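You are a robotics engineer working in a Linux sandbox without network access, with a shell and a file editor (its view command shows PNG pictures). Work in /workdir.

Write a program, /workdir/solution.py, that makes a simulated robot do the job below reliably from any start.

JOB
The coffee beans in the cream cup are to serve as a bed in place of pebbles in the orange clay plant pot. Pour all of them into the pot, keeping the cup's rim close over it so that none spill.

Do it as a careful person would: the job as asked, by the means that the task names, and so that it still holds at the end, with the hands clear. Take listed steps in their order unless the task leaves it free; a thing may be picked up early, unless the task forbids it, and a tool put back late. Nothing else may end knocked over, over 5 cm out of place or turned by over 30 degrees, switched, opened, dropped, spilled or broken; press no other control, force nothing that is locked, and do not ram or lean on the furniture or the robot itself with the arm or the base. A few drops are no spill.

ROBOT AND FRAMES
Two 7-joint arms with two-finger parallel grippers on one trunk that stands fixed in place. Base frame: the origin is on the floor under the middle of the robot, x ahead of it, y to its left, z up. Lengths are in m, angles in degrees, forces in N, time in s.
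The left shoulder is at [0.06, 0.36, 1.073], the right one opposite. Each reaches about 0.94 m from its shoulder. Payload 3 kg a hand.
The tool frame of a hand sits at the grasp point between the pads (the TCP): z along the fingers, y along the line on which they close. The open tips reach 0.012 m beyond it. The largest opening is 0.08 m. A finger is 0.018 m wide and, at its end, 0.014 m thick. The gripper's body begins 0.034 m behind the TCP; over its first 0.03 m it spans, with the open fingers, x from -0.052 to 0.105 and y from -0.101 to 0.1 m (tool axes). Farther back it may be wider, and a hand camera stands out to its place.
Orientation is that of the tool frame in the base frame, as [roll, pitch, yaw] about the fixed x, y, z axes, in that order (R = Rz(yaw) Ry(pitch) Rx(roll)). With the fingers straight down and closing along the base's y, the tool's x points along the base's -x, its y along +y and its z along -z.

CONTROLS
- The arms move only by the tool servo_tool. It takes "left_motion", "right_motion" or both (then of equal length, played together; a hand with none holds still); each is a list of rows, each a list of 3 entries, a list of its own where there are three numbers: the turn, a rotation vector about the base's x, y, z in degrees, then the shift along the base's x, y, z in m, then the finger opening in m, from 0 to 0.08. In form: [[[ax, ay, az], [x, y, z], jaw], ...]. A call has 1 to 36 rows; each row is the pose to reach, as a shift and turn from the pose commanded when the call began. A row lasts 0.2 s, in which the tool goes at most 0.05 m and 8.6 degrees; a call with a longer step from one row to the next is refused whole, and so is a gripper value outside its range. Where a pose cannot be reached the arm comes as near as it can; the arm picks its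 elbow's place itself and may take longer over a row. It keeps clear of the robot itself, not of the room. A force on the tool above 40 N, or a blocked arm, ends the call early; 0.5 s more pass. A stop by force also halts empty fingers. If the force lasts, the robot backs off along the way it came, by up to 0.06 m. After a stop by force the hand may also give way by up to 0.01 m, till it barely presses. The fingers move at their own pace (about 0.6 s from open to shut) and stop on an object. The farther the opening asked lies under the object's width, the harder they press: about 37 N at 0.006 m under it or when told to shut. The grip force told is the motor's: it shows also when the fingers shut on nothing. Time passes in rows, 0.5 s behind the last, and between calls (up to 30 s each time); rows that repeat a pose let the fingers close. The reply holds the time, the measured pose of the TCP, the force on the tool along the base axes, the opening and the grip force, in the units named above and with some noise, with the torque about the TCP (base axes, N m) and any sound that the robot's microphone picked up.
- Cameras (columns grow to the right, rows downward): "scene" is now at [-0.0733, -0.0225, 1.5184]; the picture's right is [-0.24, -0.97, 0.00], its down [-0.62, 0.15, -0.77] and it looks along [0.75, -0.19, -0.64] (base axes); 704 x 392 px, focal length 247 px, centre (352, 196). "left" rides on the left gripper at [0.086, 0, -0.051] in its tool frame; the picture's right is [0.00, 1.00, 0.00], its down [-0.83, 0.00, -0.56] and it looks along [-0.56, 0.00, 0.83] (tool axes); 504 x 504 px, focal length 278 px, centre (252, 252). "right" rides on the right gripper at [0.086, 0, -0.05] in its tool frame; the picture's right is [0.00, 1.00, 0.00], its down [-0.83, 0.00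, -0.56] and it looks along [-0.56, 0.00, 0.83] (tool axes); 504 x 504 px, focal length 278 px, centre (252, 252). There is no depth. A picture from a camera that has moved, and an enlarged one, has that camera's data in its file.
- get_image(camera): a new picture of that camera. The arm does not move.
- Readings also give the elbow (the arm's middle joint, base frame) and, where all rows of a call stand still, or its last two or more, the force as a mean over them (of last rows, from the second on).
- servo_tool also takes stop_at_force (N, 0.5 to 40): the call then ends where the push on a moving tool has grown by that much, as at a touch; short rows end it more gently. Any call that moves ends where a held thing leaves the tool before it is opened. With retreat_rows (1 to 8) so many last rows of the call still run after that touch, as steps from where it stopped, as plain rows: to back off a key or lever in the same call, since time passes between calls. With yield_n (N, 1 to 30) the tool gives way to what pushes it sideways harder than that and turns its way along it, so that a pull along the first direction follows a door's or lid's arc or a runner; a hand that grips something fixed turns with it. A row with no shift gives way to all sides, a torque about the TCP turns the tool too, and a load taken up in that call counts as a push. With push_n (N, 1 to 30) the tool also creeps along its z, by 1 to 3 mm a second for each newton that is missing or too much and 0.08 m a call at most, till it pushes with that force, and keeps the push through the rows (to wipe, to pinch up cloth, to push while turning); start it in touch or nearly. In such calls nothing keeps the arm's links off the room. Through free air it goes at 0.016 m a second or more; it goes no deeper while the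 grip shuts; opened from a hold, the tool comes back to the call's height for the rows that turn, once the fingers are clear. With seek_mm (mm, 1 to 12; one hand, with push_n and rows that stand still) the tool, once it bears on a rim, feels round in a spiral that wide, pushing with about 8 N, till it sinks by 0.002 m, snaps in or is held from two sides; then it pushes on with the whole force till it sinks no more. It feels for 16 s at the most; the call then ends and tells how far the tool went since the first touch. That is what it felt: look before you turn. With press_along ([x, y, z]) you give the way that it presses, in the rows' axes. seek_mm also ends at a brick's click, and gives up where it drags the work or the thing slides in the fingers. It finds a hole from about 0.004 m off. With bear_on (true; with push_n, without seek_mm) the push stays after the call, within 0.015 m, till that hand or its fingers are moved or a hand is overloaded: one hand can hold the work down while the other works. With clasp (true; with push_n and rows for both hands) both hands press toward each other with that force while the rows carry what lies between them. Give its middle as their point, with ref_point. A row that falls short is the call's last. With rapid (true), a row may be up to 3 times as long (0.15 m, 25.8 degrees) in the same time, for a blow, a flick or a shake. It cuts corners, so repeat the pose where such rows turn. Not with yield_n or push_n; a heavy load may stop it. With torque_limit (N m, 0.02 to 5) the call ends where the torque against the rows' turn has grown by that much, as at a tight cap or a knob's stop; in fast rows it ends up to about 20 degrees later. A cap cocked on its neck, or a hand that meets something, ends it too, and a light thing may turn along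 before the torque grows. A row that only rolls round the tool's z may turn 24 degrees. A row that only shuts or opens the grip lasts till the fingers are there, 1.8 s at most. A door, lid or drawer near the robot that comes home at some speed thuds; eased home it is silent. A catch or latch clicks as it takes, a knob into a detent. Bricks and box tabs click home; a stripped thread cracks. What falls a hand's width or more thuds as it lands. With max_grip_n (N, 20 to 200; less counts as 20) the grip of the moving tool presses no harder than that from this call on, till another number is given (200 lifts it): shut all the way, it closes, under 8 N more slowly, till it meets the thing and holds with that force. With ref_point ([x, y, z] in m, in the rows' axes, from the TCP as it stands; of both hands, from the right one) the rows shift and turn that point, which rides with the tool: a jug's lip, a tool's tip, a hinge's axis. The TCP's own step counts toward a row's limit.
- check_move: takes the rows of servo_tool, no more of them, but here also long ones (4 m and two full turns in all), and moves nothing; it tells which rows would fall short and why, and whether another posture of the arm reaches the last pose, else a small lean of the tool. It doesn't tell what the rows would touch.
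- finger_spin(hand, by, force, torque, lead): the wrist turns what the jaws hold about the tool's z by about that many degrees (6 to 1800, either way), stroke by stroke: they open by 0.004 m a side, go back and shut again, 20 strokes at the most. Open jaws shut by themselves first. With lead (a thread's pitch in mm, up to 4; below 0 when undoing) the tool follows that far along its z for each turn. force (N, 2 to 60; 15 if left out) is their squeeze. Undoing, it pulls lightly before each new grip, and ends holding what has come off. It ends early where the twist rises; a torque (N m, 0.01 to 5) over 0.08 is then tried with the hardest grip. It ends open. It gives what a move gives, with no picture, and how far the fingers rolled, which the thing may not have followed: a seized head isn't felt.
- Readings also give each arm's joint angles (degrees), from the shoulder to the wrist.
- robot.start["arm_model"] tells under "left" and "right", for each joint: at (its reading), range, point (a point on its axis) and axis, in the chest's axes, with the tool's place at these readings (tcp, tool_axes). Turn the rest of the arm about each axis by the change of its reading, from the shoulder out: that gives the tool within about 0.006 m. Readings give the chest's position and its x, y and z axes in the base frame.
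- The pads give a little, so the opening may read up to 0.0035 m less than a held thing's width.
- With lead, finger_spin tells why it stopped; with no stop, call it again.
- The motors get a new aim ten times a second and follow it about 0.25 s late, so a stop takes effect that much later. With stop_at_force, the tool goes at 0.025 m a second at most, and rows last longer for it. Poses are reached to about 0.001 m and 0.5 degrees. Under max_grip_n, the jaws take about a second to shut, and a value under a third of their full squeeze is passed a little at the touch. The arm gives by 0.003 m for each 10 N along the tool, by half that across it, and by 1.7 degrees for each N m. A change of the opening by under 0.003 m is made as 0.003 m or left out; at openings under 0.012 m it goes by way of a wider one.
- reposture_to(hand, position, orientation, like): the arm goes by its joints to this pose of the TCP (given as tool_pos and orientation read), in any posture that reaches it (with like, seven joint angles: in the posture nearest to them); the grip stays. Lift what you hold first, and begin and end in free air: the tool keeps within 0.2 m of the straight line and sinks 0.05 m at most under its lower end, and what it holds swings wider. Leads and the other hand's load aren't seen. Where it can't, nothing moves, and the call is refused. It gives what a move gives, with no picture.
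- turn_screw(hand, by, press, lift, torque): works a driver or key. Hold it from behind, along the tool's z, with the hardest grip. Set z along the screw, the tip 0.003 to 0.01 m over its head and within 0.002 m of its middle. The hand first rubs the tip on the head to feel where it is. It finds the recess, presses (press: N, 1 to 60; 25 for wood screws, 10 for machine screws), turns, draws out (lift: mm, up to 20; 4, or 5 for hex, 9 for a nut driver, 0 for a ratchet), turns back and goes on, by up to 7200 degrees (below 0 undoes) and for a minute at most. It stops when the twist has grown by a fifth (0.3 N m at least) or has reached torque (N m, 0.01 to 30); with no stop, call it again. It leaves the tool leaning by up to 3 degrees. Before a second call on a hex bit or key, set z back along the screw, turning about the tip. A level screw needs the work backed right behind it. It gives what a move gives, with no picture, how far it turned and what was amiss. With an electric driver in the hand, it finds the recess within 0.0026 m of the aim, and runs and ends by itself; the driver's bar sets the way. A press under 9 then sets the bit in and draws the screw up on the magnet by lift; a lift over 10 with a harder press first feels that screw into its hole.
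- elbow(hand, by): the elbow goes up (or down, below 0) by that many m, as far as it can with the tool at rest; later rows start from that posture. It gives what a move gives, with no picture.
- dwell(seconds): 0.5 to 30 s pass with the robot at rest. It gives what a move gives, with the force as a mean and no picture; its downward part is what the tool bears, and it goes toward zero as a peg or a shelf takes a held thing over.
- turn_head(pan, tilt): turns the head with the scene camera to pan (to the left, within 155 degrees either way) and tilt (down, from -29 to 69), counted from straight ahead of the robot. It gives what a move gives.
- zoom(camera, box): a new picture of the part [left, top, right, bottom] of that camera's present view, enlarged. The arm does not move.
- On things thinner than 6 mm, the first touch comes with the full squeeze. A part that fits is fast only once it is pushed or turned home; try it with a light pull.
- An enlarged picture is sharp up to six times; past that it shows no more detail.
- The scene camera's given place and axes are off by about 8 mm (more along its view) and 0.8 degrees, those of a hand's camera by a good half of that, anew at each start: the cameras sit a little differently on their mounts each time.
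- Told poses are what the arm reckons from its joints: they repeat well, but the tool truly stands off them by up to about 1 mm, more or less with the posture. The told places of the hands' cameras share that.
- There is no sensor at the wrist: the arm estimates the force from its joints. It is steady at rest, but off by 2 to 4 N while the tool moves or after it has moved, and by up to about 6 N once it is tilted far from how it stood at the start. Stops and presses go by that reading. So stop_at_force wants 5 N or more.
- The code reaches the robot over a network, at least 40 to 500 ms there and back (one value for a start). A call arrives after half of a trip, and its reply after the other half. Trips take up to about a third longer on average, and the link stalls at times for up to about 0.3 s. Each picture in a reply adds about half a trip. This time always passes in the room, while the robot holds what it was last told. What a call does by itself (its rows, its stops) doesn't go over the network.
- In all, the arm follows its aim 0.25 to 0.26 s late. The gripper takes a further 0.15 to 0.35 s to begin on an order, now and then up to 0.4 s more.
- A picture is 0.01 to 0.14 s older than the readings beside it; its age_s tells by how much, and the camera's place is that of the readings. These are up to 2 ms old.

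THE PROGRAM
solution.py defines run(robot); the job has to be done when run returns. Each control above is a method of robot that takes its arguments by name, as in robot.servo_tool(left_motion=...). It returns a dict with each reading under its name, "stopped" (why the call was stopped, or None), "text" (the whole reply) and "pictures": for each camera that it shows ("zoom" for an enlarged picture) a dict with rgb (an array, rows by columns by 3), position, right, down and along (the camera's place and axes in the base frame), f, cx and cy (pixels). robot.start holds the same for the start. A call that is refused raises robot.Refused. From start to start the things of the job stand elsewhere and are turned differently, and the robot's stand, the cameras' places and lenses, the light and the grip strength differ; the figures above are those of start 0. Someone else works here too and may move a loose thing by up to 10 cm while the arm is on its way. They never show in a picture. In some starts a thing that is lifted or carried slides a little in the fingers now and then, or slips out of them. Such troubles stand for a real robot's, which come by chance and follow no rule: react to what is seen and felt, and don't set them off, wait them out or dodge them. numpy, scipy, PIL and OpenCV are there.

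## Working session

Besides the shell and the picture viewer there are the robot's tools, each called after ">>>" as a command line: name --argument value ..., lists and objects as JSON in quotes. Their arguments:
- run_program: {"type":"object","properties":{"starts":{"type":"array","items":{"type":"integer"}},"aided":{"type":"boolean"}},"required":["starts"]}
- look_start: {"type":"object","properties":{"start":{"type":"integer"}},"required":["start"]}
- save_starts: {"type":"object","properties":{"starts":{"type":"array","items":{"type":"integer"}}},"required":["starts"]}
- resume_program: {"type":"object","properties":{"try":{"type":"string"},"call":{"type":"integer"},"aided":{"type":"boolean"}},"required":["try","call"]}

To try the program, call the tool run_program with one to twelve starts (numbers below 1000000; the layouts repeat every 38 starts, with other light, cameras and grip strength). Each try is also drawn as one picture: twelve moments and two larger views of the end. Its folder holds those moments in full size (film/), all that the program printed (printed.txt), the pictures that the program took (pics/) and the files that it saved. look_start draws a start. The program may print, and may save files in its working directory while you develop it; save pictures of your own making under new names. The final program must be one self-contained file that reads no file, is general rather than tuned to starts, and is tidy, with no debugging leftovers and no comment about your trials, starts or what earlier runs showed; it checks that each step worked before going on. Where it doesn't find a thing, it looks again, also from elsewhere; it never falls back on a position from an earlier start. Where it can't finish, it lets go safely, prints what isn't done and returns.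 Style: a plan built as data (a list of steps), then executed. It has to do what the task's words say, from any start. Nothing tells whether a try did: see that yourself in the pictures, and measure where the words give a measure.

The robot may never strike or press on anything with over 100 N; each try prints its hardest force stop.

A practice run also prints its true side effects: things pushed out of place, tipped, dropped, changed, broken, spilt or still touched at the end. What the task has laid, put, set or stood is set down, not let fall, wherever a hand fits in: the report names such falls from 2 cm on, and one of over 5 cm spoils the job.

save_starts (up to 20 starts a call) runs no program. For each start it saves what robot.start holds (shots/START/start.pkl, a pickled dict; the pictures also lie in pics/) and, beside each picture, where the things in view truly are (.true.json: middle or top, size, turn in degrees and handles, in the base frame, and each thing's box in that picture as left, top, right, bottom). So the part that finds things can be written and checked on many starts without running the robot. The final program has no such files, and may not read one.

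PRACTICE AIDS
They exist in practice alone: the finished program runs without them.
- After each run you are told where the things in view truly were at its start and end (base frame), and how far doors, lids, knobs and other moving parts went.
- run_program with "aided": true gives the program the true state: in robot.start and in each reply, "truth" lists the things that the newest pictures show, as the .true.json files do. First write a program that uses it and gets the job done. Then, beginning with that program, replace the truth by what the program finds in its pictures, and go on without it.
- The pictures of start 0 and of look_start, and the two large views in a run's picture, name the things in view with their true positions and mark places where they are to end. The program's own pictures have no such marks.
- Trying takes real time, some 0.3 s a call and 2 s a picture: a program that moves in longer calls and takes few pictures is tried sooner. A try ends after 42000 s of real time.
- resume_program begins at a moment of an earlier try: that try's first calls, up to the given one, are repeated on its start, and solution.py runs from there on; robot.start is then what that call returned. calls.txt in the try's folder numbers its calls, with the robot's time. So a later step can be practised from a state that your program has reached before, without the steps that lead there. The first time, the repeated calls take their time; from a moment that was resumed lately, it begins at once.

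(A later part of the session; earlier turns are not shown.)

```bash
cd /workdir; cat src/c_plan.py
```

```text
# ---------------------------------------------------------------- the room

CELL = 0.005


@dataclass
class Room:
    """What the arm has to keep clear of."""
    middle: np.ndarray            # of the chest's top
    axes: np.ndarray              # columns: along the wall, toward the wall, up
    clutter: np.ndarray = None    # distances from the other things on the top, on a grid
    parked: tuple = None          # balls of the idle arm

    GRID_LOW = np.array([-0.42, -0.31, 0.0])
    GRID_SHAPE = (168, 124, 46)

    @classmethod
    def at(cls, top):
        """The room round a top at (x, y, turn)."""
        return cls(np.r_[top[:2], TOP_HEIGHT], spin(2, top[2]))

    def local(self, points):
        return (points - self.middle) @ self.axes

    def grid(self):
        """Middles of the grid's cells in the base frame."""
        cells = np.stack(np.indices(self.GRID_SHAPE), -1)
        return (self.GRID_LOW + (cells + 0.5) * CELL) @ self.axes.T + self.middle

    def set_clutter(self, filled):
        outside = ndimage.distance_transform_edt(~filled) if filled.any() else np.full(filled.shape, 99.0)
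        self.clutter = CELL * (outside - ndimage.distance_transform_edt(filled) - 0.5)

    def distance(self, points):
        """Distance from the fixtures and from the other things on the top."""
        local = self.local(points)
        gap = np.minimum.reduce([box_distance(local, *box) for box in FIXTURES])
        if self.clutter is None:
            return gap
        cells = np.clip(((local - self.GRID_LOW) / CELL).astype(int), 0, np.array(self.GRID_SHAPE) - 1)
        return np.minimum(gap, self.clutter[cells[..., 0], cells[..., 1], cells[..., 2]])

    def clearance(self, points, radii, solids=()):
        """Least gap of balls from the room and from upright cylinders (rim, radius)."""
        half = np.array([TOP_LENGTH / 2 + 0.05, TOP_DEPTH / 2 + 0.035])
        gap = np.minimum(self.distance(points), box_distance(self.local(points), [*-half, -1.0], [*half, 0.008]))
        for rim, radius in solids:
            gap = np.minimum(gap, cylinder_distance(points, rim, radius))
        return (gap - radii).min(-1)

    def robot_clearance(self, points, radii):
        """Least gap of balls from the robot's head mast and idle arm."""
        gap = box_distance(points, [-0.25, -0.10, 0.0], [0.0, 0.10, 1.65])
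        if self.parked is not None:
            middles, sizes = self.parked
            square = (points ** 2).sum(-1)[..., None] - 2 * points @ middles.T + (middles ** 2).sum(-1)
            gap = np.minimum(gap, (np.sqrt(np.maximum(square, 0)) - sizes).min(-1))
        return (gap - radii).min(-1)


# ---------------------------------------------------------------- motion planning

PEEK_TILT = 40.0      # the hand's camera sees the pot, with the whole cup still above it
BRINK_TILT = 70.0     # the beans are about to run
FULL_TILT = 130.0
TILTS = np.arange(10, FULL_TILT + 1, 10)
STAND_OFF = 0.085     # the hand waits this far back from its grip
RIM_GAP = 0.008       # between the tilted cup and the pot's rim
CUP_POINTS = np.concatenate([circle(CUP_R, 10, -depth) for depth in (0, CUP_H / 2, CUP_H)])

# A way of doing the job is a row of these numbers, each within its range (degrees, m).
CHOICES = {
    "heading": (-75, 75),        # of the grip, from the line between shoulder and cup
    "slant": (12, 50),           # of the fingers below the level
    "lip": (-85, 85),            # where on the rim the beans leave, from the side far from the hand
    "carry_turn": (-100, 100),   # about the vertical, on the way to the pot
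    "early_turn": (-100, 100),   # about the vertical, in the first half of the tilt
    "late_turn": (-110, 110),    # and in the second half
    "aim_x": (-0.016, 0.016),    # of the lip, from the pot's middle
    "aim_y": (-0.016, 0.016),
    "draw_out": (0.0, 0.08),     # away from the wall while the cup is lifted
    "keep_out": (0.0, 0.06),     # away from the wall until it is well tilted
    "extra_gap": (0.0, 0.018),   # more height of the lip
    "extra_lift": (0.0, 0.06),   # more height while carrying
}
LOWEST, HIGHEST = np.array(list(CHOICES.values()), float).T


@dataclass
class Choice:
    row: np.ndarray
    posture: np.ndarray    # joint angles at its beginning
    cost: float
    margin: float          # under 0 where it is too tight


def named(rows):
    return dict(zip(CHOICES, np.moveaxis(rows, -1, 0)))


def grip_in_cup(slant):
    """Tool place and axes in the cup's frame (origin in the middle of its rim), with the palm just clear."""
    angle = np.radians(slant)
    depth = np.interp(slant, [12, 30, 50], [0.018, 0.014, 0.011])
    short = np.maximum(CUP_R - (0.0335 - depth * np.sin(angle)) / np.cos(angle), 0.0)
    return np.stack([-short, 0 * short, -depth], -1), side_grip(0 * slant, slant)


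def pouring_pose(way, heading, room, pot, tilt):
    """Place and axes of the cup, tilted with its lip close over the pot; heading is that of the standing cup."""
    half = 65.0
    toward = (heading + way["carry_turn"] + way["lip"] + way["early_turn"] * min(tilt / half, 1)
              + way["late_turn"] * max(tilt / half - 1, 0))
    turn = spin(2, toward) @ spin(1, tilt) @ spin(2, -way["lip"])
    ahead = spin(2, toward)[..., 0]
    before = np.interp(tilt, [0, 50, 90, 120], [0.024, 0.022, 0.014, 0.008])
    aim = np.stack([way["aim_x"], way["aim_y"], 0 * way["aim_x"]], -1) - before * ahead
    aside = -np.multiply.outer(way["keep_out"] * np.interp(tilt, [20, 55], [1, 0]), room.axes[:, 1])
    overlap = POT_R + (aim * ahead).sum(-1) + np.maximum((aside * ahead).sum(-1), 0)
    overlap = overlap + np.interp(tilt, [PEEK_TILT, BRINK_TILT - 5], [0.045, 0])
    cosine, sine = np.cos(np.radians(tilt)), np.sin(np.radians(tilt))
    rise = max(cosine, 0) * np.minimum(CUP_H, overlap / max(sine, 1e-6))
    height = RIM_GAP + way["extra_gap"] + rise + way["extra_lift"] * max(1 - tilt / 40, 0)
    lip = pot + aim + aside + height[..., None] * UP
    return lip - apply(turn, CUP_R * spin(2, way["lip"])[..., 0]), turn


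def lift_poses(way, heading, room, cup, pot):
    """Poses of the upright cup from where it stands up to the carrying height."""
    over, _ = pouring_pose(way, heading, room, pot, 0.0)
    out = -np.multiply.outer(way["draw_out"], room.axes[:, 1])
    rise = (over[..., 2:] - cup[2]) * UP
    return [(cup + a * out + b * rise, spin(2, heading)) for a, b in ((0, 0.15), (0.5, 0.25), (1, 0.4), (1, 0.7), (1, 1))]


def carry_poses(way, heading, room, raised, pot):
    """Poses of the upright cup from its raised place across to the pot."""
    over, _ = pouring_pose(way, heading, room, pot, 0.0)
    return [(raised + share * (over - raised), spin(2, heading + share * way["carry_turn"]))
            for share in np.linspace(0, 1, 9)[1:]]


def tool_pose(cup, hold):
    """The tool's pose for a pose of the cup; hold is the tool's pose in the cup's frame."""
    return cup[0] + apply(cup[1], hold[0]), cup[1] @ hold[1]


def cup_pose(tool, hold):
    turn = tool[1] @ hold[1].T
    return tool[0] - turn @ hold[0], turn


def backed_off(tool, distance):
    return tool[0] - distance * tool[1][..., 2], tool[1]


def rehearse(arm, room, pot, q, poses, hold, bare=0):
    """Run through poses of the cup (the first few with an empty hand); margins are 1 when ample, 0 when used up."""
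    count = len(q)
    gap, own, spare, bend = (np.full(count, 999.0) for _ in range(4))
    miss, jump, travel = (np.zeros(count) for _ in range(3))
    radii = np.r_[arm.radii, HAND_BALLS[:, 3]]
    for k, pose in enumerate(poses):
        place, turn = tool_pose(pose, hold)
        after, off, links = arm.follow(q, place, turn, 3)
        step = np.degrees(np.abs(after - q).max(-1))
        q, miss, jump, travel = after, np.maximum(miss, off), np.maximum(jump, step), travel + step
        balls = np.concatenate([links, HAND_BALLS[:, :3] @ inverse(turn) + place[:, None]], 1)
        gap = np.minimum(gap, room.clearance(balls, radii, [(pot, POT_R)]))
        own = np.minimum(own, room.robot_clearance(balls[:, ::3], radii[::3]))
        if k >= bare:
            shell = CUP_POINTS @ inverse(pose[1]) + pose[0][:, None]
            to_pot = cylinder_distance(shell, pot, POT_R) + 0.012
            gap = np.minimum(gap, np.minimum(room.distance(shell), to_pot).min(-1))
        spare, bend = np.minimum(spare, arm.spare(q)), np.minimum(bend, np.degrees(q[:, 3]))
    margins = np.stack([(gap - 0.004) / 0.018, (own - 0.03) / 0.05, (spare - 2) / 14, (bend - 33) / 14,
                        (42 - jump) / 20, np.maximum(1 - miss / 0.002, -2 - 10 * miss)], -1)
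    return margins, travel


def cost_of(way, margins, travel):
    lack = np.maximum(1 - margins, 0)
    return (np.minimum(lack ** 2, 2 * lack) @ [3, 1, 1, 1, 1, 1] + 3 * (margins.min(-1) < 0) + travel / 1000
            + ((way["slant"] - 35) / 35) ** 2 + (way["late_turn"] / 250) ** 2 + (way["carry_turn"] / 300) ** 2
            + (way["aim_x"] ** 2 + way["aim_y"] ** 2) / 0.018 ** 2 + way["extra_gap"] / 0.03
            + (way["extra_lift"] + way["draw_out"] + way["keep_out"]) / 0.3)


def evolve(judge, rows, q, rng, rounds=8, keep=30, brood=12):
    """Improve random ways by selection; judge(rows, q) gives costs, margins and the postures that it used."""
    cost, margins, q = judge(rows, q)
    for k in range(rounds):
        best = np.argsort(cost)[:keep]
        rows, q, cost, margins = rows[best], q[best], cost[best], margins[best]
        scale = 0.75 ** k * rng.uniform(0.2, 1.2, (keep * brood, 1))
        young = np.repeat(rows, brood, 0)
        young = np.clip(young + 0.14 * scale * (HIGHEST - LOWEST) * rng.normal(size=young.shape), LOWEST, HIGHEST)
        young_q = np.repeat(q, brood, 0) + 0.5 * scale * rng.normal(size=(keep * brood, 7))
        young_cost, young_margins, young_q = judge(young, young_q)
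        rows, q = np.concatenate([rows, young]), np.concatenate([q, young_q])
        cost, margins = np.r_[cost, young_cost], np.concatenate([margins, young_margins])
    best = np.argmin(cost)
    return Choice(rows[best], q[best], cost[best], margins[best].min())


def random_ways(rng, count):
    rows = rng.uniform(LOWEST, HIGHEST, (count, len(CHOICES)))
    rows[:, -6:] *= rng.uniform(0, 1, (count, 1))
    return rows


def plan_grip(arm, room, cup, pot, rng):
    """Choose a grip and a posture from which the whole pour can be made."""
    line = bearing(cup - arm.shoulder)

    def lay_out(rows):
        way = named(rows)
        heading, hold = line + way["heading"], grip_in_cup(way["slant"])
        upright = spin(2, heading)
        back = -STAND_OFF * (upright @ hold[1])[..., 2]
        poses = [(cup + share * back, upright) for share in (1, 0.5, 0)] + lift_poses(way, heading, room, cup, pot)
        poses += carry_poses(way, heading, room, poses[-1][0], pot)
        return way, hold, poses + [pouring_pose(way, heading, room, pot, tilt) for tilt in TILTS]

    def judge(rows, q):
        way, hold, poses = lay_out(rows)
        q = arm.follow(np.clip(q, arm.low, arm.high), *tool_pose(poses[0], hold), 12)[0]
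        margins, travel = rehearse(arm, room, pot, q, poses, hold, bare=2)
        return cost_of(way, margins, travel), margins, q

    rows = random_ways(rng, 20000)
    _, hold, poses = lay_out(rows)
    strain = np.zeros(len(rows))
    for pose in [poses[2]] + poses[-14::3] + poses[-1:]:
        place, turn = tool_pose(pose, hold)
        balls = HAND_BALLS[::2, :3] @ inverse(turn) + place[:, None]
        strain += np.maximum(0.01 - room.clearance(balls, HAND_BALLS[::2, 3], [(pot, POT_R)]), 0)
        strain += np.maximum(np.linalg.norm(place - 0.21 * turn[..., 2] - arm.shoulder, axis=-1) - 0.74, 0)
    rows = rows[np.argsort(strain)[:2000]]
    q = rng.uniform(np.radians([-60, -60, -90, 50, -160, -20, -200]), np.radians([100, 80, 90, 150, 160, 90, 110]),
                    (len(rows), 7))
    return evolve(judge, rows, q, rng)


def plan_pour(arm, room, pot, q, cup, hold, row, rng):
    """Choose how to carry and tilt the cup as it now hangs in the hand, starting from a row chosen before."""
    heading = bearing(cup[1][:, 0])

    def judge(rows, _):
        way, postures = named(rows), np.tile(q, (len(rows), 1))
        poses = carry_poses(way, heading, room, cup[0], pot)
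        poses += [pouring_pose(way, heading, room, pot, tilt) for tilt in TILTS]
        margins, travel = rehearse(arm, room, pot, postures, poses, hold)
        return cost_of(way, margins, travel), margins, postures

    return evolve(judge, np.vstack([row, random_ways(rng, 800)]), None, rng, rounds=6)


def plan_spot(arm, room, pot, q, lift, hold, home):
    """How far to shift the poses of a lift so that, run backward, they set the cup on a clear spot near its home."""
    wish = (home - lift[0][0]) * [1, 1, 0]
    shifts = np.concatenate([[wish, 0 * wish]] + [wish + circle(radius, 12) for radius in (0.015, 0.03, 0.045)])
    poses = [(lift[-1][0] + share * shifts, lift[-1][1]) for share in (0.25, 0.5, 0.75)]
    poses += [(place + shifts, turn) for place, turn in lift[::-1]]
    poses = [(place, np.tile(turn, (len(shifts), 1, 1))) for place, turn in poses]
    margin = rehearse(arm, room, pot, np.tile(q, (len(shifts), 1)), poses, hold)[0].min(-1)
    margin = np.minimum(margin, (np.linalg.norm((poses[-1][0] - pot)[:, :2], axis=-1) - CUP_R - POT_R) / 0.02)
    beyond = (np.abs(room.local(poses[-1][0])[:, :2]) + CUP_R + 0.012 - [TOP_LENGTH / 2, TOP_DEPTH / 2]).max(-1)
    margin[beyond > max(beyond[1], 0)] = -9
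    return shifts[np.argmax(np.minimum(margin, 0.1) - 2 * np.linalg.norm(shifts - wish, axis=-1))]


def joint_way_gap(arm, room, solids, start, ends):
    """The least gap from the room and the robot on ways by the joints from one posture to each of several."""
    gaps = []
    for share in np.linspace(0.1, 1, 19):
        balls, radii = arm.all_balls(start + share * (ends - start))
        gaps += [room.clearance(balls, radii, solids), room.robot_clearance(balls, radii)]
    return np.min(gaps, 0)


def plan_entry(arm, room, solids, rest, posture, waiting):
    """A place over the waiting pose, reached in free air from the posture of rest: place, posture and least gap."""
    up, out = (part.ravel() for part in np.meshgrid([0.08, 0.14, 0.20, 0.28], [0.0, 0.04, 0.09, 0.15, 0.22]))
    places = waiting[0] + np.outer(up, UP) - np.outer(out, room.axes[:, 1])
    q, gap = np.tile(posture, (len(places), 1)), np.full(len(places), 0.06)
    for share in np.linspace(0, 1, 7)[1:]:
        q, miss, _ = arm.follow(q, waiting[0] + share * (places - waiting[0]), waiting[1], 4)
        gap = np.minimum(gap, room.clearance(*arm.all_balls(q), solids) + 0.06 * (1 - share))
        gap = np.where((miss < 0.002) & (arm.spare(q) > 3), gap, -1)
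    gap = np.minimum(gap, joint_way_gap(arm, room, solids, rest, q))
    best = np.argmax(gap - 0.05 * np.hypot(up - 0.14, out - 0.04))
    return places[best], q[best], gap[best]


def plan_view(arm, room, q, tool, swing):
    """A pose near the shoulder, swung outward by about so many degrees, from which the hand's camera sees the top.
    None if no straight way to one is clear."""
    swings, reaches = (part.ravel() for part in np.meshgrid(np.arange(-60, 11, 10), [0.28, 0.34, 0.40]))
    places = arm.shoulder + reaches[:, None] * spin(2, arm.side * swings)[..., 0] + 0.36 * UP
    sight = room.middle - places
    slants = np.degrees(np.arctan2(0.05 - sight[:, 2], 0.08 + np.linalg.norm(sight[:, :2], axis=-1))) + 31
    turns = spin(2, bearing(sight)) @ spin(1, slants.clip(70, 90) - 90) @ np.diag([-1.0, 1.0, -1.0])
    least = min(0.05, room.clearance(*arm.all_balls(q[None]))[0] - 0.005)
    q, clear = np.tile(q, (len(places), 1)), np.ones(len(places), bool)
    for share in np.linspace(0, 1, 11)[1:]:
        q, miss, _ = arm.follow(q, *between(tool, (places, turns), share), 3)
        clear &= (room.clearance(*arm.all_balls(q)) > least) & (miss < 0.003) & (arm.spare(q) > 3)
    best = np.argmin(np.abs(swings - swing) + 200 * reaches + 1000 * ~clear)
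    return (places[best], turns[best]) if clear[best] else None
```

```bash
cd /workdir; cat src/d_see.py
```

```text
# ---------------------------------------------------------------- pictures

class Picture:
    """A picture with its camera; offset (camera axes, m) corrects the camera's told place."""

    def __init__(self, data, offset=(0.0, 0.0, 0.0)):
        self.axes = np.stack([data["right"], data["down"], data["along"]], 1).astype(float)
        self.position = np.asarray(data["position"], float) + self.axes @ np.asarray(offset)
        self.f, self.centre = float(data["f"]), np.array([data["cx"], data["cy"]], float) - 0.5
        self.rgb = cv2.GaussianBlur(np.asarray(data["rgb"], np.float32), (0, 0), 0.8)
        self.log = np.log(self.rgb + 12)
        red, green, blue = np.moveaxis(cv2.GaussianBlur(self.rgb, (0, 0), 0.8) + 4, -1, 0)
        self.value = np.maximum(np.maximum(red, green), blue) - 4
        self.orange = ramp(green / red, 0.68, 0.58)
        self.blue = ramp(blue / red, 1.15, 1.45)
        self.set_mat_level(42.0)

    def set_mat_level(self, level):
        """Class the pixels, given how bright the black mat shows."""
        dark = ramp(self.value, 1.9 * level + 8, 1.5 * level + 4)
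        self.mat = dark * (1 - self.orange) * (1 - self.blue)
        self.pale = (1 - dark) * (1 - self.orange) * (1 - self.blue)

    def project(self, points):
        local = (points - self.position) @ self.axes
        depth = np.where(local[..., 2:] > 0.01, local[..., 2:], np.nan)
        return self.centre + self.f * local[..., :2] / depth

    def scale(self, point):
        """Pixels to the metre at a point."""
        return self.f / np.linalg.norm(point - self.position)

    def read(self, layer, pixels):
        """Values of a layer at pixels; NaN outside the picture."""
        flat = np.nan_to_num(pixels.reshape(-1, 2), nan=-9.0).clip(-9, 9999).astype(np.float32)
        padded = np.pad(flat, ((0, -len(flat) % 4096), (0, 0))).reshape(-1, 4096, 2)
        values = cv2.remap(layer, padded, None, cv2.INTER_LINEAR, borderMode=cv2.BORDER_CONSTANT,
                           borderValue=(np.nan,) * 4)
        return values.reshape((-1,) + layer.shape[2:])[:len(flat)].reshape(pixels.shape[:-1] + layer.shape[2:])

    def at(self, layer, points):
        return self.read(layer, self.project(points))


def ramp(values, zero, one):
    return np.clip((values - zero) / (one - zero), 0, 1).astype(np.float32)


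def mean_seen(values, axis=-1):
    """Mean with what is out of view counted as nothing."""
    return np.nan_to_num(values).mean(axis)


def climb(score, start, steps, rounds):
    """Pattern search for the highest score; score takes a batch of rows."""
    best, steps = np.array(start, float), np.array(steps, float)
    moves = np.stack(np.meshgrid(*[[0, -1, 1]] * len(best)), -1).reshape(-1, len(best))
    for _ in range(rounds):
        for _ in range(25):
            scores = score(best + moves * steps)
            if scores.max() <= scores[0]:
                break
            best = best + moves[np.argmax(scores)] * steps
        steps = steps / 2
    return best, scores.max()


# The outline of an open finger's black pad as a hand camera that sits true sees it
# (pixels from the picture's centre at a focal length of 277.5), and its depth.
PAD_OUTLINE = np.array([(146.6, 90.8), (115.8, 91.1), (114.0, 96.3), (115.0, 101.5), (110.3, 103.4),
                        (108.2, 113.9), (110.6, 128.2), (117.6, 137.4), (116.9, 144.4),
                        (123.7, 163.2), (149.0, 163.2), (165.2, 136.1), (169.2, 132.4)])
PAD_DEPTH = 0.094


def camera_offset(pictures):
    """How far a hand camera sits from its told place, from where it sees its own open fingers."""
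    edges = np.roll(PAD_OUTLINE, -1, 0) - PAD_OUTLINE
    points, normals = [], []
    for corner, edge in zip(PAD_OUTLINE, edges):
        count = int(np.ceil(np.linalg.norm(edge) / 4))
        points += [corner + edge * (k + 0.5) / count for k in range(count)]
        normals += [unit(np.array([-edge[1], edge[0]]))] * count
    points = np.concatenate([points, np.array(points) * [-1, 1]]) * PAD_DEPTH / 277.5
    normals = np.concatenate([normals, np.array(normals) * [-1, 1]])
    layers = [picture.log.mean(-1) for picture in pictures]

    def score(offsets, reach):
        total = 0
        for picture, layer in zip(pictures, layers):
            pixels = picture.centre + picture.f * (points - offsets[:, None, :2]) / (PAD_DEPTH - offsets[:, None, 2:])
            step = picture.read(layer, pixels + reach * normals) - picture.read(layer, pixels - reach * normals)
            total = total + mean_seen(np.tanh(step / 0.8))
        return total / len(pictures)

    span = np.arange(-0.012, 0.0121, 0.001)
    trials = np.stack(np.meshgrid(span, span, 1.5 * span[::2]), -1).reshape(-1, 3)
    return climb(lambda offsets: score(offsets, 1.3), trials[np.argmax(score(trials, 3.0))], [0.0005] * 3, 4)


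# ---------------------------------------------------------------- finding the things

def border(inset, height=0.0):
    """Points round the chest's top in its own frame, inset from the outer edge."""
    x, y = TOP_LENGTH / 2 - inset, TOP_DEPTH / 2 - inset
    long, short = np.linspace(-x, x, 40), np.linspace(-y, y, 28)
    return np.concatenate([np.stack([long, 0 * long + side * y, 0 * long + height], -1) for side in (-1, 1)]
                          + [np.stack([0 * short + side * x, short, 0 * short + height], -1) for side in (-1, 1)])


def refine_top(pictures, pose, turn=1.0):
    """Fit the top's (x, y, turn) to the black mat with its blue edge; also gives a score."""
    def score(poses):
        middles = np.c_[poses[:, :2], np.full(len(poses), TOP_HEIGHT)][:, None]
        inside, edge, outside = (border(*where) @ inverse(spin(2, poses[:, 2])) + middles
                                 for where in ((0.014 + reach, 0.0), (0.005, 0.008), (-0.004 - reach, 0.008)))
        steps = [picture.at(picture.mat, inside) * (1 - picture.at(picture.mat, outside)) * (0.3 + picture.at(blue, edge))
                 for picture, blue in zip(pictures, blues)]
        return mean_seen(np.concatenate(steps, 1))

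    for reach in (0.016, 0.008, 0.003):
        blues = [cv2.GaussianBlur(picture.blue, (0, 0), 0.7 * reach * picture.f) for picture in pictures]
        pose, best = climb(score, pose, [reach / 2, reach / 2, 80 * reach * turn], 2)
    return pose, best


def find_top(pictures):
    """The chest's top as (x, y, turn), with its second axis pointing away from the robot, and a score."""
    step = 0.015
    x, y = np.meshgrid(np.arange(-0.3, 1.6, step), np.arange(-1.3, 1.3, step), indexing="ij")
    plane = np.stack([x, y, 0 * x + TOP_HEIGHT], -1)
    around = np.stack(np.meshgrid(*[np.arange(-34, 35) * step] * 2, indexing="ij"), -1)
    mat = sum(np.nan_to_num(picture.at(picture.mat, plane) - 0.3) for picture in pictures)
    blue = sum(np.nan_to_num(picture.at(cv2.dilate(picture.blue, np.ones((1 + int(picture.f / 40),) * 2)), plane))
               for picture in pictures)
    found = []
    for turn in range(0, 180, 5):
        beyond = (np.abs(around @ spin(2, turn)[:2, :2]) - [TOP_LENGTH / 2, TOP_DEPTH / 2]).max(-1)
        inner, edge, outer = (part.astype(np.float32) / part.sum() for part in (
            beyond < -0.02, np.abs(beyond) < 0.012, np.abs(beyond - 0.035) < 0.025))
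        match = (cv2.filter2D(mat, -1, inner - outer, borderType=cv2.BORDER_CONSTANT)
                 + cv2.filter2D(blue, -1, 1.5 * edge - 3 * inner, borderType=cv2.BORDER_CONSTANT))
        best = np.unravel_index(np.argmax(match), match.shape)
        found.append((match[best], x[best], y[best], turn))
    pose, score = max((refine_top(pictures, row[1:]) for row in sorted(found)[-5:]), key=lambda fit: fit[1])
    if spin(2, pose[2])[:2, 1] @ pose[:2] < 0:
        pose[2] -= 180
    return pose, score


def learn_mat(picture, room):
    """Set a picture's classes by the brightness of the mat in it."""
    spots = np.concatenate([border(inset) for inset in np.arange(0.03, 0.22, 0.02)]) @ room.axes.T + room.middle
    values = picture.at(picture.value, spots)
    values = values[values < 85]
    if len(values) > 40:
        picture.set_mat_level(np.percentile(values, 60))
    return picture


@dataclass
class Vessel:
    name: str
    colour: str      # the class of its pixels
    rings: tuple     # (depth under the rim, radius), from the rim to the foot

    @property
    def radius(self):
        return self.rings[0][1]

    @property
    def height(self):
        return self.rings[-1][0]

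    def points(self, grow=0.0, count=48):
        return np.concatenate([circle(radius + grow, count, -depth) for depth, radius in self.rings])

    def outline(self, picture, rim, turn=np.eye(3), count=64):
        """Points on the outline in this picture (from the rim's middle, vessel's axes) and outward normals."""
        points = self.points()
        pixels = picture.project(points @ turn.T + rim)
        if np.isnan(pixels).any():
            return None
        hull = cv2.convexHull(pixels.astype(np.float32), returnPoints=False)[:, 0]
        hull = np.r_[hull, hull[0]]
        run = np.r_[0, np.cumsum(np.linalg.norm(np.diff(pixels[hull], axis=0), axis=1))]
        marks = (np.arange(count) + 0.5) * run[-1] / count
        edge = np.searchsorted(run, marks) - 1
        share = ((marks - run[edge]) / (run[edge + 1] - run[edge]))[:, None]
        first, second = hull[edge], hull[edge + 1]
        along = unit(pixels[second] - pixels[first])
        return points[first] * (1 - share) + points[second] * share, along[:, ::-1] * [1, -1]


CUP = Vessel("cream cup", "pale", ((0.0, CUP_R + 0.0003), (CUP_H, 0.034)))
POT = Vessel("clay pot", "orange", ((0.0, POT_R), (0.018, POT_R - 0.001), (POT_H, 0.033)))


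def edge_strength(picture, vessel, pixels, across):
    """How much pixels look like the vessel's edge (0 to 1); across leads from them outward."""
    contrast = picture.read(picture.log, pixels - across) - picture.read(picture.log, pixels + across)
    colour = picture.read(getattr(picture, vessel.colour), pixels - 1.3 * across)
    return np.nan_to_num(np.tanh(np.linalg.norm(contrast, axis=-1) / 1.2) * colour)


def likeness(picture, vessel, rims, slack=0.003):
    """How well the upright vessel, at each of some nearby places, fits a picture (0 to 1)."""
    outline = vessel.outline(picture, rims.mean(0), count=40)
    if outline is None:
        return np.zeros(len(rims))
    points, normals = outline
    pixels = picture.project(rims[:, None] + points)
    across = max(1.3, slack * picture.scale(rims.mean(0))) * normals
    middle = pixels.mean(1, keepdims=True)
    filled = mean_seen(picture.read(getattr(picture, vessel.colour), middle + 0.8 * (pixels - middle)))
    near = spin(2, bearing(picture.position - rims.mean(0)) + np.linspace(-50, 50, 7))[..., 0] * vessel.radius
    wall, mouth = (picture.at(picture.log[..., 0], rims[:, None] + part * near) for part in (1.05, 0.65))
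    hollow = mean_seen(ramp(wall - mouth, 0.0, 0.5))
    return edge_strength(picture, vessel, pixels, across).mean(-1) * filled * (0.4 + 0.6 * hollow)


def search(pictures, room, vessel):
    """The best place for a vessel's rim over the whole top, and its score."""
    step, block = 0.004, 15
    x, y = np.meshgrid(np.arange(-82, 83) * step, np.arange(-52, 53) * step, indexing="ij")
    rims = np.stack([x, y, 0 * x + vessel.height], -1) @ room.axes.T + room.middle
    maps = []
    for picture in pictures:
        scores = np.zeros(x.shape)
        for i in range(0, x.shape[0], block):
            for j in range(0, x.shape[1], block):
                part = np.s_[i:i + block, j:j + block]
                scores[part] = likeness(picture, vessel, rims[part].reshape(-1, 3)).reshape(block, block)
        maps.append(0.7 * ndimage.maximum_filter(scores, 3) + 0.3 * scores)
    total = (np.mean(maps, 0) + np.max(maps, 0)) / 2
    best = np.unravel_index(np.argmax(total), total.shape)
    return rims[best], total[best]


def fit_outline(picture, vessel, pose_of, spread, reaches=(0.012, 0.006, 0.003, 0.002)):
    """Fit a vessel to the edges in a picture. pose_of gives its (rim, axes) for numbers that start at zero and
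    are known to about spread. Gives the pose, and the share of the outline that was found."""
    numbers = np.zeros(len(spread))
    for reach in reaches:
        rim, turn = pose_of(numbers)
        outline = vessel.outline(picture, rim, turn, 96)
        if outline is None:
            return (rim, turn), 0.0
        points, normals = outline
        scale = picture.scale(rim)
        shifts = np.linspace(-1, 1, 41)[:, None, None]
        lines = picture.project(points @ turn.T + rim) + shifts * reach * scale * normals
        strength = edge_strength(picture, vessel, lines, 1.5 * normals)
        pick = np.argmax(strength * (1 - 0.3 * shifts[..., 0] ** 2), 0), np.arange(len(points))
        marks, weight = lines[pick], ramp(strength[pick], 0.05, 0.35)

        def misses(numbers):
            rim, turn = pose_of(numbers)
            off = np.nan_to_num(((picture.project(points @ turn.T + rim) - marks) * normals).sum(-1))
            return off / (0.0005 * scale + 0.3)

        def residuals(numbers):
            off = misses(numbers)
            return np.r_[weight * off / (1 + (0.002 * off / reach) ** 2) ** 0.4, 3 * numbers / spread]

        numbers = least_squares(residuals, numbers, x_scale=spread, max_nfev=15).x
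    return pose_of(numbers), np.mean(weight * (np.abs(misses(numbers)) < 1.8))


def fit_standing(picture, vessel, rim):
    """The rim's middle of a vessel that stands near a place, and the share of its outline that was found."""
    (rim, _), share = fit_outline(picture, vessel, lambda shift: (rim + shift, np.eye(3)), [0.03, 0.03, 0.002])
    return rim, share


def find_clutter(pictures, room, known):
    """Cells over the top that no picture shows to be empty, leaving out the known vessels at their rims."""
    cells = room.grid()[:, :, :27]
    empty, occupied = np.zeros(cells.shape[:3], bool), np.zeros(cells.shape[:3], bool)
    for picture in pictures:
        on_top = np.zeros(picture.mat.shape, np.uint8)
        rows, columns = np.indices(on_top.shape)
        rays = np.dstack([(np.dstack([columns, rows]) - picture.centre) / picture.f, np.ones(on_top.shape)]) @ picture.axes.T
        reach = (room.middle[2] - picture.position[2]) / np.minimum(rays[..., 2:], -1e-6)
        spots = room.local(picture.position + reach * rays)
        on_top = (np.abs(spots[..., :2]) < [TOP_LENGTH / 2 - 0.02, TOP_DEPTH / 2 - 0.02]).all(-1)
        size = int(0.012 * picture.f / np.linalg.norm(room.middle - picture.position)) * 2 + 1
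        things = ((picture.mat < 0.5) & (picture.blue < 0.5) | ~on_top).astype(np.uint8)
        free = cv2.morphologyEx(1 - things, cv2.MORPH_OPEN, cv2.getStructuringElement(cv2.MORPH_ELLIPSE, (size, size)))
        labels, count = ndimage.label(free)
        areas = np.bincount(labels.ravel())
        areas[0] = 0
        free = areas[labels] > 0.1 * areas.max()
        other = (on_top & ~free).astype(np.uint8)
        for vessel, rim in known:
            pixels = picture.project(np.concatenate([vessel.points(0.012) + k * UP for k in (-0.01, 0.01)]) + rim)
            if not np.isnan(pixels).any():
                cv2.fillConvexPoly(other, cv2.convexHull(pixels.astype(np.int32)), 0)
        pixels = picture.project(cells)
        empty |= picture.read(free.astype(np.float32), pixels) > 0.5
        occupied |= picture.read(other.astype(np.float32), pixels) > 0.5
    standing = np.logical_and.accumulate(~empty, axis=2)
    foot = standing[:, :, 4] & occupied[:, :, :4].any(-1)
    foot &= (np.abs(room.local(cells[:, :, 0])[..., :2]) < [TOP_LENGTH / 2 - 0.02, TOP_DEPTH / 2 - 0.02]).all(-1)
    for vessel, rim in known:
        foot &= np.linalg.norm(cells[:, :, 0, :2] - rim[:2], axis=-1) > vessel.radius + 0.008
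    foot = ndimage.binary_opening(foot, circle_mask(4))
    filled = np.zeros(Room.GRID_SHAPE, bool)
    filled[:, :, :27] = standing & foot[..., None]
    return ndimage.binary_dilation(filled)


def circle_mask(radius):
    return np.hypot(*np.mgrid[-radius:radius + 1, -radius:radius + 1]) <= radius + 0.3




def wall_value(picture, cup, depth=0.012):
    """How bright the cup's inner wall shows."""
    return np.median(np.nan_to_num(picture.at(picture.value, circle(0.034, 24, -depth) @ cup[1].T + cup[0])))


def fit_held(picture, tool, cup, most_swing):
    """The pose of a cup that is expected at a pose in the fingers, and the share of its rim that was found.
    The rim gives its place; the beans, or the bare bottom, show how it has swung about the line of the grip."""
    def brightness(points, turns, most):
        values = picture.at(picture.value, points @ inverse(turns) + rim) / (wall + 1)
        return np.fmin(values, most).mean(-1)

    rim, turn = cup
    wall = wall_value(picture, cup)
    picture.set_mat_level(0.28 * wall)
    swings = np.outer(np.arange(-most_swing, most_swing + 1), tool[1][:, 1])
    turns = Rotation.from_rotvec(swings, degrees=True).as_matrix() @ turn
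    lower_wall = np.concatenate([circle(0.031, 32, -depth) for depth in np.arange(0.036, 0.085, 0.004)])
    bottom = np.concatenate([circle(radius, 32, -0.074) for radius in (0.025, 0.027, 0.029, 0.031)])
    for _ in range(3):
        (rim, _), share = fit_outline(picture, CUP, lambda shift: (rim + tool[1] @ shift, turn), [0.015, 0.002, 0.015])
        turn = turns[np.argmin(brightness(lower_wall, turns, 0.3) + 0.5 * brightness(bottom, turns, 0.7))]
    return (rim, turn), share


def beans_in(picture, cup):
    """The area (m2) of the dark patches that a picture shows inside the cup."""
    inside = np.zeros(picture.value.shape, np.uint8)
    mouth = picture.project(circle(0.031, 32) @ cup[1].T + cup[0])
    cv2.fillConvexPoly(inside, np.nan_to_num(mouth).astype(np.int32), 1)
    scale = picture.scale(cup[0] - 0.07 * cup[1][:, 2])
    dark = (inside > 0) & (picture.value < 0.18 * wall_value(picture, cup))
    return ndimage.binary_opening(dark, circle_mask(round(0.0018 * scale))).sum() / scale ** 2
```

```bash
cd /workdir; cat src/e_run.py dbg.py
```

```text
# ---------------------------------------------------------------- the robot

class Rig:
    """The robot's controls, with its newest readings."""

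    def __init__(self, robot):
        self.robot, self.reading = robot, robot.start
        self.arms = {hand: Arm(robot.start, hand) for hand in HANDS}
        self.jaws = dict.fromkeys(HANDS, OPEN)
        self.offsets = {hand: camera_offset([Picture(robot.start["pictures"][hand])])[0] for hand in HANDS}

    def pose(self, hand):
        turn = Rotation.from_euler("xyz", self.reading[f"{hand}_orientation"], degrees=True)
        return np.array(self.reading[f"{hand}_tool_pos"]), turn.as_matrix()

    def posture(self, hand):
        return np.radians(self.reading[f"{hand}_joint angles"])

    def opening(self, hand):
        return self.reading[f"{hand}_opening"]

    def look(self, hand):
        return Picture(self.robot.get_image(camera=hand)["pictures"][hand], self.offsets[hand])

    def look_with_head(self, pan, tilt, span=None):
        """A picture of the head's camera, enlarged to so many focal lengths round its middle if a span is given."""
        self.reading = self.robot.turn_head(pan=float(pan), tilt=float(tilt))
        if span is None:
            return Picture(self.robot.get_image(camera="scene")["pictures"]["scene"])
        lens = self.robot.start["pictures"]["scene"]
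        middle = np.array([lens["cx"], lens["cy"]])
        half = np.minimum(lens["f"] * np.array(span), middle)
        box = np.r_[middle - half, middle + half].astype(int).tolist()
        return Picture(self.robot.zoom(camera="scene", box=box)["pictures"]["zoom"])

    def move(self, hand, poses, pace=0.03, degrees=7.0, **options):
        """Take the tool through poses, by at most so many m and degrees a row."""
        path = [self.pose(hand)]
        for pose in poses:
            start = path[-1]
            count = max(1, int(np.ceil(max(np.divide(apart(start, pose), (pace, degrees))))))
            path += [between(start, pose, k / count) for k in range(1, count + 1)]
        for first in range(1, len(path), 36):
            place, turn = self.pose(hand)
            rows = [[turn_vector(turn, pose[1]).tolist(), (pose[0] - place).tolist(), self.jaws[hand]]
                    for pose in path[first:first + 36]]
            self.reading = self.robot.servo_tool(**{f"{hand}_motion": rows}, **options)
            if self.reading["stopped"] and "stop_at_force" in options:
                return
            if self.reading["stopped"]:
                raise Trouble(self.reading["stopped"])
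        distance, angle = apart(self.pose(hand), path[-1])
        if distance > 0.008 or angle > 4:
            raise Trouble(f"the {hand} hand fell short of its aim")

    def wait(self, seconds):
        self.reading = self.robot.dwell(seconds=seconds)

    def set_jaws(self, hand, opening):
        self.jaws[hand] = opening
        self.reading = self.robot.servo_tool(**{f"{hand}_motion": [[[0, 0, 0], [0, 0, 0], opening]] * 5})

    def reposture(self, hand, posture):
        """Go to a posture by the joints, in hops that keep near the straight way between the joint angles."""
        start = self.posture(hand)
        count = int(np.degrees(np.abs(posture - start).max()) // 70) + 1
        for q in np.linspace(start, posture, count + 1)[1:]:
            place, turn = (part[0] for part in self.arms[hand].forward(q[None])[:2])
            orientation = Rotation.from_matrix(turn).as_euler("xyz", degrees=True)
            self.reading = self.robot.reposture_to(hand=hand, position=place.tolist(),
                                                   orientation=orientation.tolist(), like=np.degrees(q).tolist())
            if self.reading["stopped"]:
                raise Trouble(self.reading["stopped"])


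# ---------------------------------------------------------------- the job

SEEN = 0.30           # the least score of a vessel that is searched for
BEAN = 40e-6          # the least dark area that is a bean, in m2


class Job:
    """What is known of the things and of the hand's work on them, and the steps of the plan."""

    def __init__(self, robot):
        self.rig = Rig(robot)
        self.rng = np.random.default_rng(0)
        self.room = None
        self.cup = self.pot = None     # the middles of their rims as they stand
        self.home = None               # where the cup was first picked up
        self.hand = self.rest = None   # the hand that is out at work, and the posture that it left
        self.entry = self.over = None  # the pose and posture over the cup by which it comes and goes
        self.choice = self.heading = None
        self.grip = self.hold = None   # the tool in the cup's frame: as meant, and as last seen
        self.trail = []                # the poses that the held cup has gone through
        self.raised = 0                # how many of them belong to the lift
        self.poured = False

    @property
    def arm(self):
        return self.rig.arms[self.hand]

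    @property
    def way(self):
        return named(self.choice.row)

    @property
    def holding(self):
        return self.hold is not None and self.rig.opening(self.hand) > 1.7 * CUP_R

    # -- looking

    def look(self, hand):
        return learn_mat(self.rig.look(hand), self.room)

    def look_round(self):
        """Pictures of the top from both hands and from the head, whose camera is lined up on the top's edge."""
        sight = self.room.middle - self.rig.robot.start["pictures"]["scene"]["position"]
        tilt = np.degrees(np.arctan2(-sight[2], np.hypot(*sight[:2])))
        head = learn_mat(self.rig.look_with_head(bearing(sight), tilt, span=(0.62, 0.48)), self.room)
        top = np.r_[self.room.middle[:2], bearing(self.room.axes[:, 0])]
        head.position[:2] += np.clip(top - refine_top([head], top, turn=0)[0], -0.03, 0.03)[:2]
        return [head] + [self.look(hand) for hand in HANDS]

    def take_view(self, hand, swing):
        view = plan_view(self.rig.arms[hand], self.room, self.rig.posture(hand), self.rig.pose(hand), swing)
        if view is not None:
            self.rig.move(hand, [view])

    def sight(self, vessel, rim, picture, least):
        """A closer measure of a vessel that is expected at a place, or None if it is not there."""
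        near = rim + np.stack(np.meshgrid(*[np.arange(-5, 6) * 0.004] * 2, [0]), -1).reshape(-1, 3)
        found, share = fit_standing(picture, vessel, near[np.argmax(likeness(picture, vessel, near))])
        return found if share > least and np.linalg.norm(found - rim) < 0.02 else None

    def sight_cup(self):
        cup = self.sight(CUP, np.r_[self.cup[:2], TOP_HEIGHT + CUP_H], self.look(self.hand), 0.5)
        if cup is None:
            raise Trouble("the cup is not where it was")
        self.cup = cup

    def measure_hold(self, level=True):
        """Look how the cup sits in the fingers; gives the picture, and whether the cup could be made out in it.
        How it has swung shows only while the beans lie level."""
        if not self.holding:
            raise Trouble("the cup is not in the fingers")
        picture, tool = self.rig.look(self.hand), self.rig.pose(self.hand)
        expected = cup_pose(tool, self.hold)
        (rim, turn), share = fit_held(picture, tool, expected, 30 if level else 0)
        if share < 0.45:
            return picture, False
        if apart(expected, (rim, turn))[1] < 8:
            turn = expected[1]
        self.hold = (tool[0] - rim) @ turn, turn.T @ tool[1]
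        return picture, True

    def check_hold(self, level=True):
        picture, seen = self.measure_hold(level)
        distance, angle = apart(self.grip, self.hold)
        if not seen or distance > 0.008 or angle > 10:
            raise Trouble("the cup has slid in the fingers")
        return picture

    # -- moving the cup

    def carry_through(self, poses, **speed):
        self.trail += poses
        self.rig.move(self.hand, [tool_pose(pose, self.hold) for pose in poses], **speed)

    def retrace(self, keep):
        """Go back along the trail, from wherever the hand is on it, till so many poses are left."""
        now = cup_pose(self.rig.pose(self.hand), self.hold)
        nearest = np.argmin([np.dot(apart(now, pose), (1, 0.002)) for pose in self.trail])
        self.trail = self.trail[:nearest + 1]
        self.rig.move(self.hand, [tool_pose(pose, self.hold) for pose in self.trail[keep - 1:][::-1]])
        self.trail = self.trail[:keep]

    def tilted(self, start, end, step):
        tilts = np.arange(start + step, end + step / 2, step)
        return [pouring_pose(self.way, self.heading, self.room, self.pot, tilt) for tilt in tilts]

    # -- the steps

    def find_chest(self):
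        start = self.rig.robot.start["pictures"]
        pictures = [Picture(start["scene"])] + [Picture(start[hand], self.rig.offsets[hand]) for hand in HANDS]
        for pan in (0, -45, 45, None):
            top, score = find_top(pictures)
            if score > 0.15:
                break
            if pan is None:
                raise Trouble("the tool chest is not to be seen")
            pictures = [self.rig.look_with_head(pan, 40)] + pictures[-2:]
        self.room = Room.at(top)
        for hand in HANDS:
            self.take_view(hand, 0)
        pictures = pictures[1:] + [self.look(hand) for hand in HANDS]
        self.room = Room.at(refine_top([learn_mat(picture, self.room) for picture in pictures], top)[0])

    def survey(self):
        pictures = self.look_round()
        for hand in (*HANDS, None):
            (self.cup, cup_score), (self.pot, pot_score) = (search(pictures, self.room, thing) for thing in (CUP, POT))
            if min(cup_score, pot_score) > SEEN:
                break
            if hand is None:
                raise Trouble(f"no upright {(CUP if cup_score < pot_score else POT).name} is to be seen")
            self.take_view(hand, -50)
            pictures.append(self.look(hand))
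            self.take_view(hand, 0)
        self.room.set_clutter(find_clutter(pictures, self.room, [(CUP, self.cup), (POT, self.pot)]))

    def choose_grip(self):
        options = []
        hands = sorted(HANDS, key=lambda hand: self.room.local(self.rig.arms[hand].shoulder)[1])
        for hand in hands * 3:
            arm, idle = self.rig.arms[hand], HANDS[hand == "left"]
            balls, radii = self.rig.arms[idle].all_balls(self.rig.posture(idle)[None])
            room = replace(self.room, parked=(balls[0], radii))
            choice = plan_grip(arm, room, self.cup, self.pot, self.rng)
            heading = bearing(self.cup - arm.shoulder) + named(choice.row)["heading"]
            grip = grip_in_cup(named(choice.row)["slant"])
            waiting = backed_off(tool_pose((self.cup, spin(2, heading)), grip), STAND_OFF)
            solids = [(self.cup, CUP_R), (self.pot, POT_R)]
            place, posture, gap = plan_entry(arm, room, solids, self.rig.posture(hand), choice.posture, waiting)
            if choice.margin > -0.1 and gap > 0.015:
                cost = choice.cost + 20 * max(0.05 - gap, 0)
                options.append((cost, hand, room, choice, heading, grip, (place, waiting[1]), posture))
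                if cost < 1:
                    break
        if not options:
            raise Trouble("no clear way to pour was found")
        _, self.hand, self.room, self.choice, self.heading, self.grip, self.entry, self.over = min(options, key=lambda option: option[0])
        self.rest = self.rig.posture(self.hand)

    def reach(self):
        def gripping():
            return tool_pose((self.cup, spin(2, self.heading)), self.grip)

        self.rig.reposture(self.hand, self.over)
        self.rig.move(self.hand, [self.entry])
        self.sight_cup()
        self.rig.move(self.hand, [backed_off(gripping(), STAND_OFF)])
        pot, score = search(self.look_round(), self.room, POT)
        if score > SEEN and np.linalg.norm(pot - self.pot) > 0.025:
            raise Trouble("the pot is not where it was")
        self.sight_cup()
        self.rig.move(self.hand, [backed_off(gripping(), 0.04)], pace=0.015)
        self.sight_cup()
        self.rig.move(self.hand, [gripping()], pace=0.006)

    def take_cup(self):
        self.rig.set_jaws(self.hand, 0.0)
        self.hold = self.grip
        self.trail = [(self.cup, spin(2, self.heading))]
        self.raised = 1
        self.check_hold()
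        self.trail = [(cup_pose(self.rig.pose(self.hand), self.hold)[0], spin(2, self.heading))]
        if self.home is None:
            self.home = self.cup

    def lift(self):
        poses = lift_poses(self.way, self.heading, self.room, self.trail[0][0], self.pot)
        self.raised = 1 + len(poses)
        self.carry_through(poses[:1], pace=0.008)
        self.check_hold()
        self.carry_through(poses[1:], pace=0.015)
        self.check_hold()

    def carry(self):
        for _ in range(3):
            cup = self.trail[-1]
            self.choice = plan_pour(self.arm, self.room, self.pot, self.rig.posture(self.hand), cup, self.hold,
                                    self.choice.row, self.rng)
            if self.choice.margin < -0.15:
                raise Trouble("no clear way leads to the pot with this grip")
            self.heading = bearing(cup[1][:, 0])
            self.carry_through(carry_poses(self.way, self.heading, self.room, cup[0], self.pot), pace=0.02, degrees=5)
            self.check_hold()
            upright = len(self.trail)
            self.carry_through(self.tilted(0, PEEK_TILT, 5), pace=0.02, degrees=6)
            pot = self.sight(POT, self.pot, learn_mat(self.check_hold(level=False), self.room), 0.35)
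            if pot is not None:
                self.pot = pot
                return
            pot, score = search(self.look_round(), self.room, POT)
            self.retrace(upright)
            if score < SEEN:
                break
            self.pot = pot
        raise Trouble("the pot is not where it was")

    def pour(self):
        peek = len(self.trail)
        for shakes in (0, 2, 4):
            if self.poured:
                return
            self.carry_through(self.tilted(PEEK_TILT, BRINK_TILT, 3), pace=0.015, degrees=5)
            if self.sight(POT, self.pot, self.check_hold(level=False), 0.3) is None:
                raise Trouble("the pot is not under the cup")
            self.carry_through(self.tilted(BRINK_TILT, FULL_TILT, 2), pace=0.015, degrees=5)
            full, eased = (tool_pose(self.trail[k], self.hold) for k in (-1, -4))
            self.rig.move(self.hand, [eased, full] * shakes + [full] * 5, pace=0.04, degrees=8)
            self.retrace(peek)
            picture, seen = self.measure_hold(level=False)
            self.poured = seen and beans_in(picture, cup_pose(self.rig.pose(self.hand), self.hold)) < BEAN
        if not self.poured:
            raise Trouble("beans stay in the cup")

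    def set_down(self):
        self.retrace(self.raised)
        seen = self.measure_hold()[1]
        shift = np.zeros(3)
        if len(self.trail) == self.raised > 1:
            shift = plan_spot(self.arm, self.room, self.pot, self.rig.posture(self.hand), self.trail, self.hold, self.home)
        self.trail = [(place + shift, turn) for place, turn in self.trail]
        self.entry = self.entry[0] + shift, self.entry[1]
        feel = {} if seen else {"stop_at_force": 7}
        self.rig.move(self.hand, [tool_pose(pose, self.hold) for pose in self.trail[:0:-1]], pace=0.02, **feel)
        self.trail = self.trail[:2]
        self.measure_hold()
        place, turn = tool_pose(self.trail[0], self.hold)
        self.rig.move(self.hand, [(place, turn)], pace=0.004, stop_at_force=7)
        self.cup = self.trail[0][0]
        self.rig.set_jaws(self.hand, OPEN)
        self.hold = None
        self.rig.move(self.hand, [backed_off(self.rig.pose(self.hand), STAND_OFF)], pace=0.012)
        self.sight_cup()

    def withdraw(self):
        if self.hold is not None:
            self.retrace(self.raised)
            self.hold = None
        self.rig.set_jaws(self.hand, OPEN)
        self.rig.move(self.hand, [self.entry], pace=0.02)
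        self.rig.reposture(self.hand, self.rest)
        self.hand = None

    def back_out(self):
        """Set the cup down if it is held, and take the hand away."""
        for _ in range(3):
            try:
                self.rig.wait(1)
                if self.hand and self.holding:
                    self.set_down()
                if self.hand:
                    self.withdraw()
                return True
            except (Trouble, self.rig.robot.Refused) as trouble:
                print(f"While backing out: {trouble}.")
        return False


PLAN = [
    ("find the tool chest", Job.find_chest),
    ("find the cup and the pot", Job.survey),
    ("choose a grip", Job.choose_grip),
    ("reach for the cup", Job.reach),
    ("grip the cup", Job.take_cup),
    ("lift the cup", Job.lift),
    ("bring its rim over the pot", Job.carry),
    ("pour out the beans", Job.pour),
    ("set the cup back", Job.set_down),
    ("take the hand away", Job.withdraw),
]
ATTEMPTS = 7


def run(robot):
    job = Job(robot)
    for _ in range(ATTEMPTS):
        try:
            for name, step in PLAN:
                step(job)
            print("Done: the beans are in the pot and the cup stands empty.")
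            return
        except (Trouble, robot.Refused) as trouble:
            print(f"Could not {name}: {trouble}.")
            if not job.back_out():
                break
    print("Not done:", "the cup is not back in its place." if job.poured else "the beans are not all in the pot.")


_LOG=[]
def _note(*a): _LOG.append(' '.join(map(str,a)))
np.set_printoptions(precision=4,suppress=True,linewidth=200)
def _wrap(name,show):
    f=globals()[name]
    def g(*a,**k):
        r=f(*a,**k);_note('   ',name,show(r,a));return r
    globals()[name]=g
_wrap('search',lambda r,a:(a[2].name,r[0],round(float(r[1]),2)))
_wrap('fit_standing',lambda r,a:(a[1].name,r[0],round(float(r[1]),2)))
_wrap('fit_held',lambda r,a:(((r[0][0]-a[1][0])@a[1][1]*1e3).round(1),round(float(apart(r[0],a[2])[1])),round(float(r[1]),2)))
_wrap('beans_in',lambda r,a:round(r*1e6))
_wrap('plan_grip',lambda r,a:(a[0].hand,r.row.round(3).tolist(),round(float(r.cost),2),round(float(r.margin),2)))
_wrap('plan_pour',lambda r,a:(r.row.round(3).tolist(),round(float(r.cost),2),round(float(r.margin),2)))
_wrap('plan_spot',lambda r,a:r)
_wrap('plan_entry',lambda r,a:(r[0],np.degrees(r[1]).round(),r[2]))
_mv=Rig.move
def _move(self,hand,poses,**k):
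    try:_mv(self,hand,poses,**k)
    finally:
        r=self.reading
        if poses:_note('   mv',r['time_s'],hand[0],((self.pose(hand)[0]-poses[-1][0])*1e3).round(1),r[hand+'_contact_force'],r[hand+'_opening'],r[hand+'_gripper_force'],(r['stopped'] or '')[:90],[l for l in r['text'].split('\n') if 'sound' in l] or '')
Rig.move=_move
def _step(n,f):
    def g(job):
        _note(n);f(job)
    return n,g
PLAN=[_step(*x) for x in PLAN]
_run=run
def run(robot):
    try:_run(robot)
    finally:open('notes.txt','w').write('\n'.join(_LOG)+'\n')
```

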